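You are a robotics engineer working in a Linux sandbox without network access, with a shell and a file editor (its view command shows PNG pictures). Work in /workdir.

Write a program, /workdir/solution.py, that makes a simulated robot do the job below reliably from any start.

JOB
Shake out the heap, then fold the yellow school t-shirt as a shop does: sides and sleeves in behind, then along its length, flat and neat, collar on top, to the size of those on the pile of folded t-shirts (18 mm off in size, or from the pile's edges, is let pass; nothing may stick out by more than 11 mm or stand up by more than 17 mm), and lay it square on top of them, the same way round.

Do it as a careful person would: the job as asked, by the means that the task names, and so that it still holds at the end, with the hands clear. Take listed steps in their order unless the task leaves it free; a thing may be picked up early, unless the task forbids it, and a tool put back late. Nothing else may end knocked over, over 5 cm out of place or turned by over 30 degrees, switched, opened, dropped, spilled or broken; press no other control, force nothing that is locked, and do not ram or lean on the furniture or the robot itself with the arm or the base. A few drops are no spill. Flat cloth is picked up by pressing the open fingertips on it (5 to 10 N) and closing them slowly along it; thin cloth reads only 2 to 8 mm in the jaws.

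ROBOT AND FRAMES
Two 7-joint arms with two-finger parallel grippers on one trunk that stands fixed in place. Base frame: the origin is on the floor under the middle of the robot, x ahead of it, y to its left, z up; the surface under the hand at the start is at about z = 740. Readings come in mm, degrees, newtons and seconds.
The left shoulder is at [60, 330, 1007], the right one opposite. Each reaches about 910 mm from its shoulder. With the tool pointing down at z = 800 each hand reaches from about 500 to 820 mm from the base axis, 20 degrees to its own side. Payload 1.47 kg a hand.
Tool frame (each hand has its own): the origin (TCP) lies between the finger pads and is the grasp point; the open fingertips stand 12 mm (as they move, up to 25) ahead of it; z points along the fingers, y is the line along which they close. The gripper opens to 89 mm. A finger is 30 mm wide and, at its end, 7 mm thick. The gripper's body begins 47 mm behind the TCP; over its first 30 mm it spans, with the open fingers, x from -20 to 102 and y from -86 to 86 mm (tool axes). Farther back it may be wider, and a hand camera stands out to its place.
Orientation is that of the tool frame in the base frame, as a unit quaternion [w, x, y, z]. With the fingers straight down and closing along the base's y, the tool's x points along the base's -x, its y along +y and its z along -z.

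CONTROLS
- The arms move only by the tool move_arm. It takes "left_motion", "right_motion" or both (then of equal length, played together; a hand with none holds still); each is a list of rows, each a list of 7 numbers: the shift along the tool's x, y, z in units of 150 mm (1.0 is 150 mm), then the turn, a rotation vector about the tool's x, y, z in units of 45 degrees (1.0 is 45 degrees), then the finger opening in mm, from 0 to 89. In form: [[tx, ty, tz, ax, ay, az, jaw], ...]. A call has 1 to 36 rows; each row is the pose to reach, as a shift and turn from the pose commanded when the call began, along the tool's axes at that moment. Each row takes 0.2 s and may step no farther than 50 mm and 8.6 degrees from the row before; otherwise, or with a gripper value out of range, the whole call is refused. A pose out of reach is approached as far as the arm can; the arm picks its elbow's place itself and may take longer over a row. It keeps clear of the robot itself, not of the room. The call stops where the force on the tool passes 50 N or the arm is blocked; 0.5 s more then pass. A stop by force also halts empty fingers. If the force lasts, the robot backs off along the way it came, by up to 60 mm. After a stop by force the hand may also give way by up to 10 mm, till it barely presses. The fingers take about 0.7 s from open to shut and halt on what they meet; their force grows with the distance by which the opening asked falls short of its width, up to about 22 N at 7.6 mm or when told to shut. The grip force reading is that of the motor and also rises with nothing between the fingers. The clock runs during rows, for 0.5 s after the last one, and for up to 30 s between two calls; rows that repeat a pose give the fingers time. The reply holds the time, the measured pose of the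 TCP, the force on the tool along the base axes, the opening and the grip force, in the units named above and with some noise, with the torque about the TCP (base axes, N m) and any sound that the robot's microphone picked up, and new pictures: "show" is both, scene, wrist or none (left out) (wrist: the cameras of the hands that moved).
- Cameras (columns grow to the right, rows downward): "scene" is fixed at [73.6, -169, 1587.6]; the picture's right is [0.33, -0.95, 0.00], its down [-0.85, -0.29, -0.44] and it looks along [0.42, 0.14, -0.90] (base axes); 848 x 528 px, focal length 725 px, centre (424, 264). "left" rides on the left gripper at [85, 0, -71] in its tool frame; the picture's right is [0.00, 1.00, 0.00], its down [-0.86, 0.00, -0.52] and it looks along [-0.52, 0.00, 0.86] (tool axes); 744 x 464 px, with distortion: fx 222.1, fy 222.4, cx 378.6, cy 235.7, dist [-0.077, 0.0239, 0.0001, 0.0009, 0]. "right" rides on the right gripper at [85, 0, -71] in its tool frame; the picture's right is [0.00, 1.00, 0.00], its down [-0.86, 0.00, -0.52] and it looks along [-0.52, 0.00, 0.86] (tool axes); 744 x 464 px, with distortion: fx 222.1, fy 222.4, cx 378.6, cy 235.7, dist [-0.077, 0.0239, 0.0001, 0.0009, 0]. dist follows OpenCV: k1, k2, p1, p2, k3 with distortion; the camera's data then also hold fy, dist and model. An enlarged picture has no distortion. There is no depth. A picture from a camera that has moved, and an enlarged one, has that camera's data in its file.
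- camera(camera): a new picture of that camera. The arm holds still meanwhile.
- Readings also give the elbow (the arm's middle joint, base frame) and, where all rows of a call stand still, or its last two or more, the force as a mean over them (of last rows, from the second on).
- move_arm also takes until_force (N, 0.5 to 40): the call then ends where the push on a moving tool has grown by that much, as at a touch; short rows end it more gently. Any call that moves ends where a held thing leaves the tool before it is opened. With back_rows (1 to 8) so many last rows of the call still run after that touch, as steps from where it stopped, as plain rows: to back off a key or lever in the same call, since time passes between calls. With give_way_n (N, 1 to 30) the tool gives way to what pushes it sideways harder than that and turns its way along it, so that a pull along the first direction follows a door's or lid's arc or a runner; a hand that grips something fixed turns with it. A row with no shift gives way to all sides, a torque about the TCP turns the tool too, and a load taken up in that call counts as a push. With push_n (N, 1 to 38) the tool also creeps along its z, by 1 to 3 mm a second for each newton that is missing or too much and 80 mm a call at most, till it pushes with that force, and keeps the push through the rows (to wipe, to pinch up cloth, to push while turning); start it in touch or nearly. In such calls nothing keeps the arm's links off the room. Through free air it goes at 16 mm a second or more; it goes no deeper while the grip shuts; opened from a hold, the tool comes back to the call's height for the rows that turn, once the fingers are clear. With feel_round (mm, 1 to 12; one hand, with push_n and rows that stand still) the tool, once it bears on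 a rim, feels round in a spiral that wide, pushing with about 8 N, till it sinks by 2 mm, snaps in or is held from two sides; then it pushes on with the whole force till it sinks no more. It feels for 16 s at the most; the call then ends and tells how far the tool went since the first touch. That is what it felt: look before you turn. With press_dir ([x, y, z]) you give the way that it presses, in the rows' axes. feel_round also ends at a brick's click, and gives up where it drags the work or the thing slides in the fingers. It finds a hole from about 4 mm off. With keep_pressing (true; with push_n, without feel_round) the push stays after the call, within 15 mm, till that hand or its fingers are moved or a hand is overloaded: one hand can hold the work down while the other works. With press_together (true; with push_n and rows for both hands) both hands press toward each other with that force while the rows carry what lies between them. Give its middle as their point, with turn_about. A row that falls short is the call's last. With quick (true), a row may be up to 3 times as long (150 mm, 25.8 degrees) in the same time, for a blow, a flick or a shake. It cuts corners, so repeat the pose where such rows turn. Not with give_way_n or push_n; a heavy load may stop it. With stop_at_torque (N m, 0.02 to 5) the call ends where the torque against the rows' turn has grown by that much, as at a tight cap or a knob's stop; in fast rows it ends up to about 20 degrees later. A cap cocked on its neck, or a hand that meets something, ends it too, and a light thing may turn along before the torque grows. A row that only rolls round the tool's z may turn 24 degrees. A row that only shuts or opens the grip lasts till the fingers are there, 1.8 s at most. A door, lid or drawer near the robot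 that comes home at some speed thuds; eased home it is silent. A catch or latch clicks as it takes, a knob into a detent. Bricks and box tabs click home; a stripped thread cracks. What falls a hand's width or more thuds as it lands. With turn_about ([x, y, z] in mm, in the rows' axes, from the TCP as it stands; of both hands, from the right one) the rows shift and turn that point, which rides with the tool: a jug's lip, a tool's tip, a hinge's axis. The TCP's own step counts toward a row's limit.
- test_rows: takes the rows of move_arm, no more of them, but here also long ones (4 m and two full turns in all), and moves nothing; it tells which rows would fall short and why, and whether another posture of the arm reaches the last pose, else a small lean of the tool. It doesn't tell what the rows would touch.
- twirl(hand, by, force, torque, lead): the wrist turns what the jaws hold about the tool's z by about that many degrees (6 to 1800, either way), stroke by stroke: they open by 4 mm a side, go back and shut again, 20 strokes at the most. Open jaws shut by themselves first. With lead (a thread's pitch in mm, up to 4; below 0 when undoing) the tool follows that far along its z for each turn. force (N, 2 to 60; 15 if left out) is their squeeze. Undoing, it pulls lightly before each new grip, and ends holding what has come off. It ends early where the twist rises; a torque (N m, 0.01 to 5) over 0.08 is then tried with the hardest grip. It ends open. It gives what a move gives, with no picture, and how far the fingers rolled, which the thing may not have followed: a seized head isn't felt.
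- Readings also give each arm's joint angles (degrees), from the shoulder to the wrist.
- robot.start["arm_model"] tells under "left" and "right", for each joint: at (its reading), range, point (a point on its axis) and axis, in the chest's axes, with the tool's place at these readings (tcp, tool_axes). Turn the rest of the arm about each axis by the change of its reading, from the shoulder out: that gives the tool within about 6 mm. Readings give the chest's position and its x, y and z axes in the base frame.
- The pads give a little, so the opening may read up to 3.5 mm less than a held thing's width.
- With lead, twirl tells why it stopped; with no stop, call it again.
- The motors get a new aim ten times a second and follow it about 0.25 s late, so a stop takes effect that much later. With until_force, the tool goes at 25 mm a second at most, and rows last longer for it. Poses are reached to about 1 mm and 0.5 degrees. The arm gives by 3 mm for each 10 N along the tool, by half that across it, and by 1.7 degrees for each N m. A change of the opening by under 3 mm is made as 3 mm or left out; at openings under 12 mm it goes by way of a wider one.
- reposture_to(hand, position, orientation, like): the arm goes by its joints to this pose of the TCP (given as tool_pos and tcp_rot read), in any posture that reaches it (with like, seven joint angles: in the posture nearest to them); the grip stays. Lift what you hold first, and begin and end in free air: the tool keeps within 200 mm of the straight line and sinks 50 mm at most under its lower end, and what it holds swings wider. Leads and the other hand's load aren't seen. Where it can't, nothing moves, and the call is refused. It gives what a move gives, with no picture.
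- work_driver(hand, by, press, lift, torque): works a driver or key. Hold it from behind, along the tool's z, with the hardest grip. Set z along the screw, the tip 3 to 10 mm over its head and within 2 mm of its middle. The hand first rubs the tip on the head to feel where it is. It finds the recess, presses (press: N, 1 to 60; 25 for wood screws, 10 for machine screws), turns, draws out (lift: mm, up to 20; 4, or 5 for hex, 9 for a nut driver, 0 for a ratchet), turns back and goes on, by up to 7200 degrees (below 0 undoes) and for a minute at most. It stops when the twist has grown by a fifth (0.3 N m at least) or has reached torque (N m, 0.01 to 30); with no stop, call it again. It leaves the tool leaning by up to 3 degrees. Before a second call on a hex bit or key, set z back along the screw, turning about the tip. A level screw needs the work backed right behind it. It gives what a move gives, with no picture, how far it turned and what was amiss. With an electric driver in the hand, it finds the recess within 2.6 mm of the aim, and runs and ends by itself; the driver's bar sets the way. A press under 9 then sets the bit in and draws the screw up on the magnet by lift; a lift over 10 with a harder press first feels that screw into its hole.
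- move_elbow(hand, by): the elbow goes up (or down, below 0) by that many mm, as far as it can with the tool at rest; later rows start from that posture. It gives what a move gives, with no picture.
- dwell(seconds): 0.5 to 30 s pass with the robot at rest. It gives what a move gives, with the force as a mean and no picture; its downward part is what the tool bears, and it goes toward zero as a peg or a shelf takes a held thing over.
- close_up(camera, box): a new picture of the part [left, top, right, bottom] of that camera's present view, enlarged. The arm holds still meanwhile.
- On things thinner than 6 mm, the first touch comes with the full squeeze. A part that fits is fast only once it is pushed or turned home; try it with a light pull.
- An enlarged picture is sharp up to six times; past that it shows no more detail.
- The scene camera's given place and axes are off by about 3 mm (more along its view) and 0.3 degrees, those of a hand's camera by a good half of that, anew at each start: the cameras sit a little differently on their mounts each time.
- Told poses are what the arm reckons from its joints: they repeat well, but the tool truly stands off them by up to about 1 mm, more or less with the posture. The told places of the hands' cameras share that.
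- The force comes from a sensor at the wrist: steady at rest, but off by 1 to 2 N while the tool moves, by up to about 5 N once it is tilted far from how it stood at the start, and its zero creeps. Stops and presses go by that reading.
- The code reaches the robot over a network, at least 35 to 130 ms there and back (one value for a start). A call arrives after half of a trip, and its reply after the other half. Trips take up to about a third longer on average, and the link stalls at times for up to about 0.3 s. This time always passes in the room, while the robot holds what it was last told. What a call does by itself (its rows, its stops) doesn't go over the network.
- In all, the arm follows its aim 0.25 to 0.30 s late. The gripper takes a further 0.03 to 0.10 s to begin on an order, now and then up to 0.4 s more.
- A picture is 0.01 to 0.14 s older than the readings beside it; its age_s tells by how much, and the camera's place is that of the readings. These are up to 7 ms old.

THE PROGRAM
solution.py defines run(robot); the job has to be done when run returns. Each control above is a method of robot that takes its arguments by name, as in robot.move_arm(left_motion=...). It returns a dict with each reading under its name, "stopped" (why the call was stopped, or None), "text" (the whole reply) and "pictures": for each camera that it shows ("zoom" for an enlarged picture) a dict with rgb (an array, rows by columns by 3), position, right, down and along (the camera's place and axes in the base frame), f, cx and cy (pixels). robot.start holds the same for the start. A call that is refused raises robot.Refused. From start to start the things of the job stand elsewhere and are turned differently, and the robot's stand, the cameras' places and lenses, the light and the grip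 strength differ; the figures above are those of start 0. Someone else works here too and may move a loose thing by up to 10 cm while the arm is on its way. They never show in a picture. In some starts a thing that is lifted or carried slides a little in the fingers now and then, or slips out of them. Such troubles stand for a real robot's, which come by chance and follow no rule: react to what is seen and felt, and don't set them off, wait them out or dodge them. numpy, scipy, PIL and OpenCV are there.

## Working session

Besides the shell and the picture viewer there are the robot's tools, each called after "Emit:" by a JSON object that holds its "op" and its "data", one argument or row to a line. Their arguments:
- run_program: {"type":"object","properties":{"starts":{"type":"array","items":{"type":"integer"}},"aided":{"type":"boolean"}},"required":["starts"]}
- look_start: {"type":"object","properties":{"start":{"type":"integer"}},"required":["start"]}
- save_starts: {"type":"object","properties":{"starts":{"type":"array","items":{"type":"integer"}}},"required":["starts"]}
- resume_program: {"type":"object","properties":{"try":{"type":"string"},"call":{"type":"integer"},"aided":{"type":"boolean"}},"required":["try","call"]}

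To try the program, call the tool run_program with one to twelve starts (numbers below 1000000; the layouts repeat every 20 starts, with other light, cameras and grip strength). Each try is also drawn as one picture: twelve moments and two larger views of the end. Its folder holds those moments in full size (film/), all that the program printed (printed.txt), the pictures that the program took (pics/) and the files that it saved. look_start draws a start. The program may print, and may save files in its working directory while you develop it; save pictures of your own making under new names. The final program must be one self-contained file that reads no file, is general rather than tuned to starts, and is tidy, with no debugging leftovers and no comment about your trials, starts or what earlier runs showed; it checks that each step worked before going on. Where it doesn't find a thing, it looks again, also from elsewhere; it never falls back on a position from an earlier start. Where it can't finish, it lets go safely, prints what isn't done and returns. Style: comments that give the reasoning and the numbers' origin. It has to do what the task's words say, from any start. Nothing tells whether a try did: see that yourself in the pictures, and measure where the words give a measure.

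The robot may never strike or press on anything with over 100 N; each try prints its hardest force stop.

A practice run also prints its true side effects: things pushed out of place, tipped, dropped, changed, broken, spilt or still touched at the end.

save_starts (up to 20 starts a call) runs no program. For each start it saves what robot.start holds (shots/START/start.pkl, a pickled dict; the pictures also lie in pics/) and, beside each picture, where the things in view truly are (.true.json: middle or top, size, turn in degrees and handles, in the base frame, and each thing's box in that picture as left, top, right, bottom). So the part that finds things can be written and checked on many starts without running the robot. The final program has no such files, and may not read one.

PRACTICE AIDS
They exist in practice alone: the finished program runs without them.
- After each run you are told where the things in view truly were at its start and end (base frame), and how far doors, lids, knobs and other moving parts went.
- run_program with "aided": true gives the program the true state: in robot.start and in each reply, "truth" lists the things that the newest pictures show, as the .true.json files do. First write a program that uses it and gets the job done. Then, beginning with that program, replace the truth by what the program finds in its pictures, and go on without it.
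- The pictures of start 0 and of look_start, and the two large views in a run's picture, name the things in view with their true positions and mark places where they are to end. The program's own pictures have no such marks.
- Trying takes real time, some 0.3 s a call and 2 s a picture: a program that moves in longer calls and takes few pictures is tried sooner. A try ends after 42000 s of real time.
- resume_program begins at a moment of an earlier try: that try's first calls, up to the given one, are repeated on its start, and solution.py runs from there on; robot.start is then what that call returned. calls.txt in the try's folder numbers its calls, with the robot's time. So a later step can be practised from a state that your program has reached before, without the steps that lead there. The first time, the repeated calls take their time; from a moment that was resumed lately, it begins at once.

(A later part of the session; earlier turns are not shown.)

Emit:
{"op": "run_program", "data": {
  "starts": [100,101,102,103,108,113,114,115,116,117,118,119]
}}

```text
start 100: the program ran to its end; ended at 298 s after 132 calls; force stops 0; side effects: none; picture: runs/023_start100/film.png
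truly, at the start (base frame, mm): yellow school t-shirt middle [419.0, -60.0, 775.0], its own corners (two of the hem, then the upper outer ends) [[338.0, -55.0, 742.0], [414.0, -37.0, 741.0], [436.0, -158.0, 741.0], [358.0, 13.0, 743.0]], the middle of its top edge [510.0, -113.0, 741.0], 17% lying open; folded blue t-shirt middle [505.0, -482.0, 771.0], turned -57.0 degrees; folded green t-shirt middle [513.0, -484.0, 750.0], turned -60.0 degrees
truly, at the end (base frame, mm): yellow school t-shirt middle [502.0, -489.0, 791.0], its own corners (two of the hem, then the upper outer ends) [[590.0, -409.0, 790.0], [633.0, -474.0, 791.0], [488.0, -453.0, 798.0], [483.0, -496.0, 786.0]], the middle of its top edge [611.0, -435.0, 789.0], 30% lying open; folded blue t-shirt middle [505.0, -483.0, 771.0], turned -57.0 degrees; folded green t-shirt middle [513.0, -484.0, 750.0], turned -60.0 degrees
On the pile of 244 by 216 mm: 234 by 223, off its edges by 11, sticks out by 6, stands up by 12.
Done: the shirt lies folded on the pile.

start 101: the program ran to its end; ended at 189 s after 83 calls; force stops 0; side effects: none; picture: runs/023_start101/film.png
truly, at the start (base frame, mm): yellow school t-shirt middle [420.0, -82.0, 777.0], its own corners (two of the hem, then the upper outer ends) [[432.0, -150.0, 742.0], [402.0, -105.0, 742.0], [410.0, 28.0, 741.0], [483.0, -96.0, 745.0]], the middle of its top edge [427.0, -48.0, 798.0], 16% lying open; folded blue t-shirt middle [400.0, -466.0, 771.0], turned -71.0 degrees; folded green t-shirt middle [407.0, -469.0, 750.0], turned -73.0 degrees
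truly, at the end (base frame, mm): yellow school t-shirt middle [386.0, -471.0, 792.0], its own corners (two of the hem, then the upper outer ends) [[503.0, -401.0, 783.0], [522.0, -484.0, 790.0], [398.0, -505.0, 793.0], [374.0, -501.0, 786.0]], the middle of its top edge [501.0, -458.0, 794.0], 31% lying open; folded blue t-shirt middle [400.0, -466.0, 771.0], turned -71.0 degrees; folded green t-shirt middle [407.0, -469.0, 750.0], turned -73.0 degrees
On the pile of 244 by 215 mm: 237 by 219, off its edges by 15, sticks out by 10, stands up by 11.
Done: the shirt lies folded on the pile.

start 102: the program ran to its end; ended at 154 s after 64 calls; force stops 0; side effects: none; picture: runs/023_start102/film.png
truly, at the start (base frame, mm): yellow school t-shirt middle [400.0, -58.0, 777.0], its own corners (two of the hem, then the upper outer ends) [[388.0, 10.0, 742.0], [418.0, -35.0, 742.0], [410.0, -168.0, 741.0], [337.0, -44.0, 745.0]], the middle of its top edge [393.0, -92.0, 798.0], 16% lying open; folded blue t-shirt middle [401.0, -440.0, 771.0], turned -95.0 degrees; folded green t-shirt middle [406.0, -446.0, 750.0], turned -98.0 degrees
truly, at the end (base frame, mm): yellow school t-shirt middle [397.0, -450.0, 791.0], its own corners (two of the hem, then the upper outer ends) [[524.0, -432.0, 790.0], [498.0, -509.0, 790.0], [416.0, -404.0, 792.0], [376.0, -469.0, 791.0]], the middle of its top edge [513.0, -468.0, 789.0], 29% lying open; folded blue t-shirt middle [401.0, -440.0, 771.0], turned -95.0 degrees; folded green t-shirt middle [406.0, -446.0, 750.0], turned -98.0 degrees
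On the pile of 246 by 217 mm: 235 by 217, off its edges by 12, sticks out by 8, stands up by 8.
Done: the shirt lies folded on the pile.

start 103: the program ran to its end; ended at 288 s after 126 calls; force stops 0; side effects: none; picture: runs/023_start103/film.png
truly, at the start (base frame, mm): yellow school t-shirt middle [401.0, -80.0, 775.0], its own corners (two of the hem, then the upper outer ends) [[482.0, -85.0, 742.0], [406.0, -103.0, 741.0], [384.0, 18.0, 741.0], [462.0, -153.0, 743.0]], the middle of its top edge [310.0, -27.0, 741.0], 17% lying open; folded blue t-shirt middle [472.0, -432.0, 771.0], turned -87.0 degrees; folded green t-shirt middle [478.0, -437.0, 750.0], turned -89.0 degrees
truly, at the end (base frame, mm): yellow school t-shirt middle [446.0, -426.0, 791.0], its own corners (two of the hem, then the upper outer ends) [[579.0, -380.0, 786.0], [558.0, -448.0, 796.0], [424.0, -385.0, 786.0], [448.0, -471.0, 791.0]], the middle of its top edge [565.0, -411.0, 797.0], 30% lying open; folded blue t-shirt middle [471.0, -432.0, 771.0], turned -87.0 degrees; folded green t-shirt middle [478.0, -437.0, 750.0], turned -89.0 degrees
On the pile of 246 by 218 mm: 243 by 216, off its edges by 11, sticks out by 10, stands up by 9.
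Done: the shirt lies folded on the pile.

start 108: the program ran to its end; ended at 473 s after 221 calls; force stops 0; side effects: none; picture: runs/023_start108/film.png
truly, at the start (base frame, mm): yellow school t-shirt middle [400.0, -58.0, 777.0], its own corners (two of the hem, then the upper outer ends) [[388.0, 10.0, 742.0], [418.0, -35.0, 742.0], [410.0, -168.0, 741.0], [337.0, -44.0, 745.0]], the middle of its top edge [393.0, -92.0, 798.0], 16% lying open; folded blue t-shirt middle [455.0, -431.0, 771.0], turned -69.0 degrees; folded green t-shirt middle [463.0, -434.0, 750.0], turned -72.0 degrees
truly, at the end (base frame, mm): yellow school t-shirt middle [455.0, -435.0, 792.0], its own corners (two of the hem, then the upper outer ends) [[564.0, -385.0, 787.0], [568.0, -439.0, 790.0], [462.0, -449.0, 786.0], [419.0, -425.0, 786.0]], the middle of its top edge [571.0, -402.0, 788.0], 28% lying open; folded blue t-shirt middle [455.0, -431.0, 771.0], turned -69.0 degrees; folded green t-shirt middle [463.0, -434.0, 750.0], turned -72.0 degrees
Beginning again: a part of the folded shirt sticks out by 12 mm
Beginning again: a part of the folded shirt sticks out by 13 mm
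On the pile of 243 by 215 mm: 228 by 210, off its edges by 15, sticks out by 8, stands up by 14.
Done: the shirt lies folded on the pile.

start 113: the program ran to its end; ended at 297 s after 163 calls; force stops 0; side effects: school tee on the floor; picture: runs/023_start113/film.png
truly, at the start (base frame, mm): yellow school t-shirt middle [401.0, -80.0, 775.0], its own corners (two of the hem, then the upper outer ends) [[482.0, -85.0, 742.0], [406.0, -103.0, 741.0], [384.0, 18.0, 741.0], [462.0, -153.0, 743.0]], the middle of its top edge [310.0, -27.0, 741.0], 17% lying open; folded blue t-shirt middle [423.0, -424.0, 771.0], turned -58.0 degrees; folded green t-shirt middle [431.0, -425.0, 750.0], turned -61.0 degrees
truly, at the end (base frame, mm): yellow school t-shirt middle [408.0, 608.0, 25.0], its own corners (two of the hem, then the upper outer ends) [[432.0, 674.0, 2.0], [341.0, 472.0, 2.0], [424.0, 616.0, 40.0], [343.0, 523.0, 6.0]], the middle of its top edge [444.0, 743.0, 5.0], 19% lying open
On the pile of 243 by 215 mm: 241 by 217, off its edges by 13, sticks out by 11, stands up by 9.
Beginning again: a part of the folded shirt sticks out by 11 mm
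Opening the shirt: nothing of that colour is in sight
Beginning again: the shirt is not in sight
Beginning again: the shirt is not in sight
Beginning again: the shirt is not in sight
Not done: the shirt is not in sight

start 114: the program ran to its end; ended at 408 s after 183 calls; force stops 0; side effects: none; picture: runs/023_start114/film.png
truly, at the start (base frame, mm): yellow school t-shirt middle [401.0, -80.0, 775.0], its own corners (two of the hem, then the upper outer ends) [[482.0, -85.0, 742.0], [406.0, -103.0, 741.0], [384.0, 18.0, 741.0], [462.0, -153.0, 743.0]], the middle of its top edge [310.0, -27.0, 741.0], 17% lying open; folded blue t-shirt middle [501.0, -429.0, 771.0], turned -68.0 degrees; folded green t-shirt middle [509.0, -432.0, 750.0], turned -71.0 degrees
truly, at the end (base frame, mm): yellow school t-shirt middle [474.0, -437.0, 791.0], its own corners (two of the hem, then the upper outer ends) [[578.0, -353.0, 789.0], [603.0, -427.0, 791.0], [423.0, -418.0, 786.0], [483.0, -482.0, 793.0]], the middle of its top edge [587.0, -391.0, 788.0], 31% lying open; folded blue t-shirt middle [501.0, -429.0, 771.0], turned -68.0 degrees; folded green t-shirt middle [509.0, -432.0, 750.0], turned -71.0 degrees
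On the pile of 242 by 214 mm: 239 by 227, off its edges by 20, sticks out by 6, stands up by 12.
Beginning again: the folded shirt does not lie square on the pile
On the pile of 242 by 215 mm: 235 by 218, off its edges by 14, sticks out by 7, stands up by 10.
Done: the shirt lies folded on the pile.

start 115: the program ran to its end; ended at 356 s after 164 calls; force stops 0; side effects: none; picture: runs/023_start115/film.png
truly, at the start (base frame, mm): yellow school t-shirt middle [401.0, -80.0, 775.0], its own corners (two of the hem, then the upper outer ends) [[482.0, -85.0, 742.0], [406.0, -103.0, 741.0], [384.0, 18.0, 741.0], [462.0, -153.0, 743.0]], the middle of its top edge [310.0, -27.0, 741.0], 17% lying open; folded blue t-shirt middle [422.0, -434.0, 771.0], turned -94.0 degrees; folded green t-shirt middle [428.0, -440.0, 750.0], turned -96.0 degrees
truly, at the end (base frame, mm): yellow school t-shirt middle [399.0, -427.0, 791.0], its own corners (two of the hem, then the upper outer ends) [[518.0, -407.0, 790.0], [515.0, -456.0, 792.0], [393.0, -399.0, 787.0], [403.0, -470.0, 792.0]], the middle of its top edge [517.0, -428.0, 791.0], 30% lying open; folded blue t-shirt middle [422.0, -434.0, 771.0], turned -94.0 degrees; folded green t-shirt middle [428.0, -440.0, 750.0], turned -96.0 degrees
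On the pile of 244 by 216 mm: 236 by 218, off its edges by 11, sticks out by 12, stands up by 13.
Beginning again: a part of the folded shirt sticks out by 12 mm
On the pile of 244 by 215 mm: 239 by 211, off its edges by 13, sticks out by 11, stands up by 9.
Done: the shirt lies folded on the pile.

start 116: the program ran to its end; ended at 562 s after 253 calls; force stops 0; side effects: none; picture: runs/023_start116/film.png
truly, at the start (base frame, mm): yellow school t-shirt middle [420.0, -82.0, 777.0], its own corners (two of the hem, then the upper outer ends) [[432.0, -150.0, 742.0], [402.0, -105.0, 742.0], [410.0, 28.0, 741.0], [483.0, -96.0, 745.0]], the middle of its top edge [427.0, -48.0, 798.0], 16% lying open; folded blue t-shirt middle [451.0, -461.0, 771.0], turned -116.0 degrees; folded green t-shirt middle [454.0, -469.0, 750.0], turned -118.0 degrees
truly, at the end (base frame, mm): yellow school t-shirt middle [440.0, -457.0, 791.0], its own corners (two of the hem, then the upper outer ends) [[565.0, -475.0, 790.0], [533.0, -547.0, 793.0], [435.0, -424.0, 787.0], [419.0, -494.0, 791.0]], the middle of its top edge [545.0, -511.0, 788.0], 31% lying open; folded blue t-shirt middle [450.0, -461.0, 771.0], turned -116.0 degrees; folded green t-shirt middle [454.0, -469.0, 750.0], turned -118.0 degrees
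On the pile of 246 by 216 mm: 232 by 218, off its edges by 10, sticks out by 12, stands up by 13.
Beginning again: a part of the folded shirt sticks out by 12 mm
Beginning again: a part of the folded shirt sticks out by 13 mm
On the pile of 245 by 214 mm: 233 by 220, off its edges by 14, sticks out by 14, stands up by 10.
Not done: a part of the folded shirt sticks out by 14 mm

start 117: the program ran to its end; ended at 194 s after 86 calls; force stops 0; side effects: none; picture: runs/023_start117/film.png
truly, at the start (base frame, mm): yellow school t-shirt middle [419.0, -60.0, 775.0], its own corners (two of the hem, then the upper outer ends) [[338.0, -55.0, 742.0], [414.0, -37.0, 741.0], [436.0, -158.0, 741.0], [358.0, 13.0, 743.0]], the middle of its top edge [510.0, -113.0, 741.0], 17% lying open; folded blue t-shirt middle [485.0, -431.0, 771.0], turned -83.0 degrees; folded green t-shirt middle [492.0, -436.0, 750.0], turned -85.0 degrees
truly, at the end (base frame, mm): yellow school t-shirt middle [462.0, -436.0, 792.0], its own corners (two of the hem, then the upper outer ends) [[582.0, -388.0, 791.0], [588.0, -431.0, 794.0], [434.0, -454.0, 786.0], [472.0, -479.0, 798.0]], the middle of its top edge [576.0, -426.0, 790.0], 29% lying open; folded blue t-shirt middle [485.0, -431.0, 771.0], turned -83.0 degrees; folded green t-shirt middle [492.0, -436.0, 750.0], turned -85.0 degrees
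On the pile of 245 by 216 mm: 241 by 208, off its edges by 9, sticks out by 10, stands up by 12.
Done: the shirt lies folded on the pile.

start 118: the program ran to its end; ended at 274 s after 120 calls; force stops 0; side effects: none; picture: runs/023_start118/film.png
truly, at the start (base frame, mm): yellow school t-shirt middle [401.0, -80.0, 775.0], its own corners (two of the hem, then the upper outer ends) [[482.0, -85.0, 742.0], [406.0, -103.0, 741.0], [384.0, 18.0, 741.0], [462.0, -153.0, 743.0]], the middle of its top edge [310.0, -27.0, 741.0], 17% lying open; folded blue t-shirt middle [370.0, -532.0, 771.0], turned -90.0 degrees; folded green t-shirt middle [376.0, -537.0, 750.0], turned -93.0 degrees
truly, at the end (base frame, mm): yellow school t-shirt middle [360.0, -538.0, 791.0], its own corners (two of the hem, then the upper outer ends) [[495.0, -497.0, 792.0], [477.0, -585.0, 790.0], [334.0, -545.0, 786.0], [314.0, -549.0, 791.0]], the middle of its top edge [471.0, -545.0, 788.0], 30% lying open; folded blue t-shirt middle [370.0, -532.0, 771.0], turned -90.0 degrees; folded green t-shirt middle [376.0, -537.0, 750.0], turned -93.0 degrees
On the pile of 245 by 217 mm: 237 by 224, off its edges by 14, sticks out by 7, stands up by 13.
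Done: the shirt lies folded on the pile.

start 119: the program ran to its end; ended at 144 s after 63 calls; force stops 0; side effects: none; picture: runs/023_start119/film.png
truly, at the start (base frame, mm): yellow school t-shirt middle [420.0, -82.0, 777.0], its own corners (two of the hem, then the upper outer ends) [[432.0, -150.0, 742.0], [402.0, -105.0, 742.0], [410.0, 28.0, 741.0], [483.0, -96.0, 745.0]], the middle of its top edge [427.0, -48.0, 798.0], 16% lying open; folded blue t-shirt middle [423.0, -438.0, 771.0], turned -107.0 degrees; folded green t-shirt middle [427.0, -445.0, 750.0], turned -109.0 degrees
truly, at the end (base frame, mm): yellow school t-shirt middle [420.0, -435.0, 791.0], its own corners (two of the hem, then the upper outer ends) [[534.0, -442.0, 790.0], [519.0, -519.0, 789.0], [438.0, -389.0, 794.0], [389.0, -442.0, 788.0]], the middle of its top edge [534.0, -485.0, 790.0], 30% lying open; folded blue t-shirt middle [422.0, -438.0, 771.0], turned -107.0 degrees; folded green t-shirt middle [427.0, -445.0, 750.0], turned -109.0 degrees
On the pile of 244 by 216 mm: 232 by 225, off its edges by 11, sticks out by 7, stands up by 11.
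Done: the shirt lies folded on the pile.
```

```bash
cd /workdir; ls runs/023_start113 runs/023_start113/pics | tr '\n' ' ' | cut -c1-2500; echo; sed -n '85,163p' runs/023_start113/calls.txt | tr '\n' ';' | cut -c1-2200
```

```text
runs/023_start113: calls.txt film film.png pics printed.txt solution.py  runs/023_start113/pics: 000_left.json 000_left.png 000_right.json 000_right.png 000_scene.json 000_scene.png 006_zoom.json 006_zoom.png 008_zoom.json 008_zoom.png 009_zoom.json 009_zoom.png 015_zoom.json 015_zoom.png 026_zoom.json 026_zoom.png 027_zoom.json 027_zoom.png 033_zoom.json 033_zoom.png 044_zoom.json 044_zoom.png 045_zoom.json 045_zoom.png 051_zoom.json 051_zoom.png 062_zoom.json 062_zoom.png 063_zoom.json 063_zoom.png 070_zoom.json 070_zoom.png 071_zoom.json 071_zoom.png 084_zoom.json 084_zoom.png 086_zoom.json 086_zoom.png 096_zoom.json 096_zoom.png 097_zoom.json 097_zoom.png 103_zoom.json 103_zoom.png 105_zoom.json 105_zoom.png 114_zoom.json 114_zoom.png 116_zoom.json 116_zoom.png 120_zoom.json 120_zoom.png 121_zoom.json 121_zoom.png 123_zoom.json 123_zoom.png 136_zoom.json 136_zoom.png 137_zoom.json 137_zoom.png 141_zoom.json 141_zoom.png 145_zoom.json 145_zoom.png 146_zoom.json 146_zoom.png 148_zoom.json 148_zoom.png 150_zoom.json 150_zoom.png 152_zoom.json 152_zoom.png 154_zoom.json 154_zoom.png 158_zoom.json 158_zoom.png 159_zoom.json 159_zoom.png 161_zoom.json 161_zoom.png 163_zoom.json 163_zoom.png 165_zoom.json 165_zoom.png 167_zoom.json 167_zoom.png 170_zoom.json 170_zoom.png 171_zoom.json 171_zoom.png 173_zoom.json 173_zoom.png 175_zoom.json 175_zoom.png 178_zoom.json 178_zoom.png 180_zoom.json 180_zoom.png 183_zoom.json 183_zoom.png 184_zoom.json 184_zoom.png 186_zoom.json 186_zoom.png 188_zoom.json 188_zoom.png 190_zoom.json 190_zoom.png 192_zoom.json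 192_zoom.png 

85 184.9 s move_arm;86 187.3 s move_arm;87 194.5 s move_arm;88 203.3 s move_arm;89 210.9 s move_arm;90 211.0 s close_up;91 213.4 s move_arm;92 213.5 s close_up;93 216.3 s move_arm;94 218.3 s move_arm;95 218.4 s close_up;96 218.5 s close_up;97 220.7 s move_arm;98 220.8 s close_up;99 222.2 s move_arm;100 224.6 s move_arm;101 225.6 s move_arm;102 227.8 s reposture_to;103 229.8 s move_arm;104 231.8 s move_arm;105 233.3 s move_arm;106 237.1 s move_arm;107 239.3 s move_arm;108 240.8 s move_arm;109 240.8 s close_up;110 240.9 s close_up;111 243.0 s move_arm;112 245.4 s move_arm;113 252.1 s move_arm;114 252.2 s close_up;115 254.3 s move_arm;116 255.6 s move_arm;117 255.7 s close_up;118 255.8 s close_up;119 257.8 s move_arm;120 257.9 s close_up;121 260.1 s move_arm;122 260.2 s close_up;123 262.5 s move_arm;124 262.6 s close_up;125 264.0 s move_arm;126 264.1 s close_up;127 266.5 s move_arm;128 267.9 s move_arm;129 268.0 s close_up;130 268.1 s close_up;131 269.3 s move_arm;132 269.4 s close_up;133 271.0 s move_arm;134 271.1 s close_up;135 272.6 s move_arm;136 272.7 s close_up;137 274.4 s move_arm;138 274.4 s close_up;139 276.1 s move_arm;140 277.4 s move_arm;141 277.5 s close_up;142 277.6 s close_up;143 279.1 s move_arm;144 279.1 s close_up;145 280.8 s move_arm;146 280.9 s close_up;147 282.5 s move_arm;148 282.6 s close_up;149 284.2 s move_arm;150 284.3 s close_up;151 286.0 s move_arm;152 288.0 s move_arm;153 288.1 s close_up;154 288.1 s close_up;155 289.4 s move_arm;156 289.5 s close_up;157 290.9 s move_arm;158 291.0 s close_up;159 293.4 s move_arm;160 293.5 s close_up;161 295.2 s move_arm;162 295.2 s close_up;163 296.9 s move_arm;
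```

View /workdir/runs/023_start113/film.png

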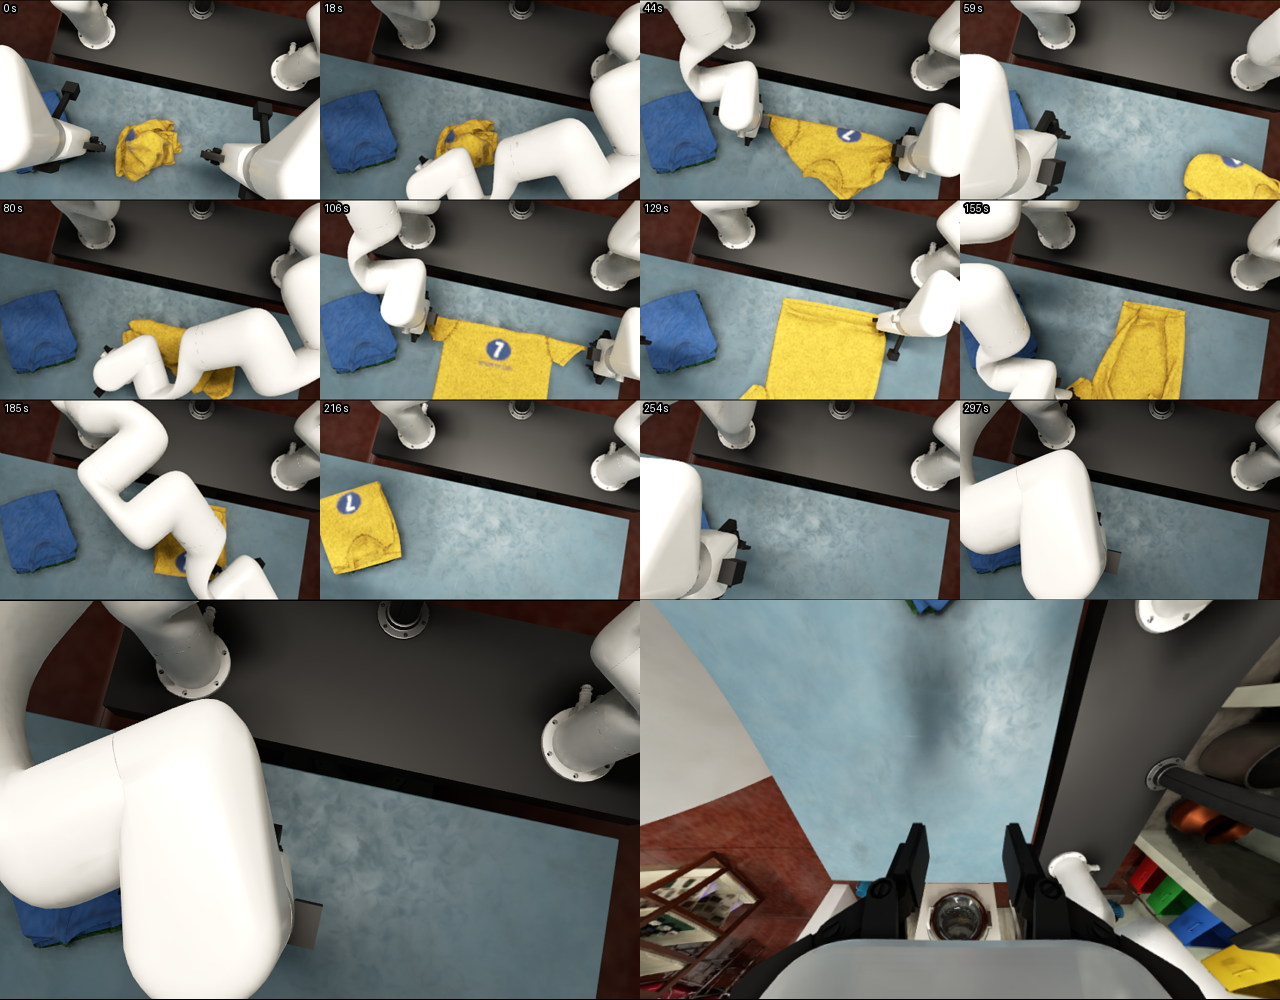

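```bash
cd /workdir; ls runs/023_start113/pics | tail -30; cat runs/023_start113/printed.txt; tail -25 runs/023_start113/calls.txt | cut -c1-260
```

```text
163_zoom.json
163_zoom.png
165_zoom.json
165_zoom.png
167_zoom.json
167_zoom.png
170_zoom.json
170_zoom.png
171_zoom.json
171_zoom.png
173_zoom.json
173_zoom.png
175_zoom.json
175_zoom.png
178_zoom.json
178_zoom.png
180_zoom.json
180_zoom.png
183_zoom.json
183_zoom.png
184_zoom.json
184_zoom.png
186_zoom.json
186_zoom.png
188_zoom.json
188_zoom.png
190_zoom.json
190_zoom.png
192_zoom.json
192_zoom.png
On the pile of 243 by 215 mm: 241 by 217, off its edges by 13, sticks out by 11, stands up by 9.
Beginning again: a part of the folded shirt sticks out by 11 mm
Opening the shirt: nothing of that colour is in sight
Beginning again: the shirt is not in sight
Beginning again: the shirt is not in sight
Beginning again: the shirt is not in sight
Not done: the shirt is not in sight
139 276.1 s move_arm
140 277.4 s move_arm
141 277.5 s close_up
142 277.6 s close_up
143 279.1 s move_arm
144 279.1 s close_up
145 280.8 s move_arm
146 280.9 s close_up
147 282.5 s move_arm
148 282.6 s close_up
149 284.2 s move_arm
150 284.3 s close_up
151 286.0 s move_arm
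152 288.0 s move_arm
153 288.1 s close_up
154 288.1 s close_up
155 289.4 s move_arm
156 289.5 s close_up
157 290.9 s move_arm
158 291.0 s close_up
159 293.4 s move_arm
160 293.5 s close_up
161 295.2 s move_arm
162 295.2 s close_up
163 296.9 s move_arm
```

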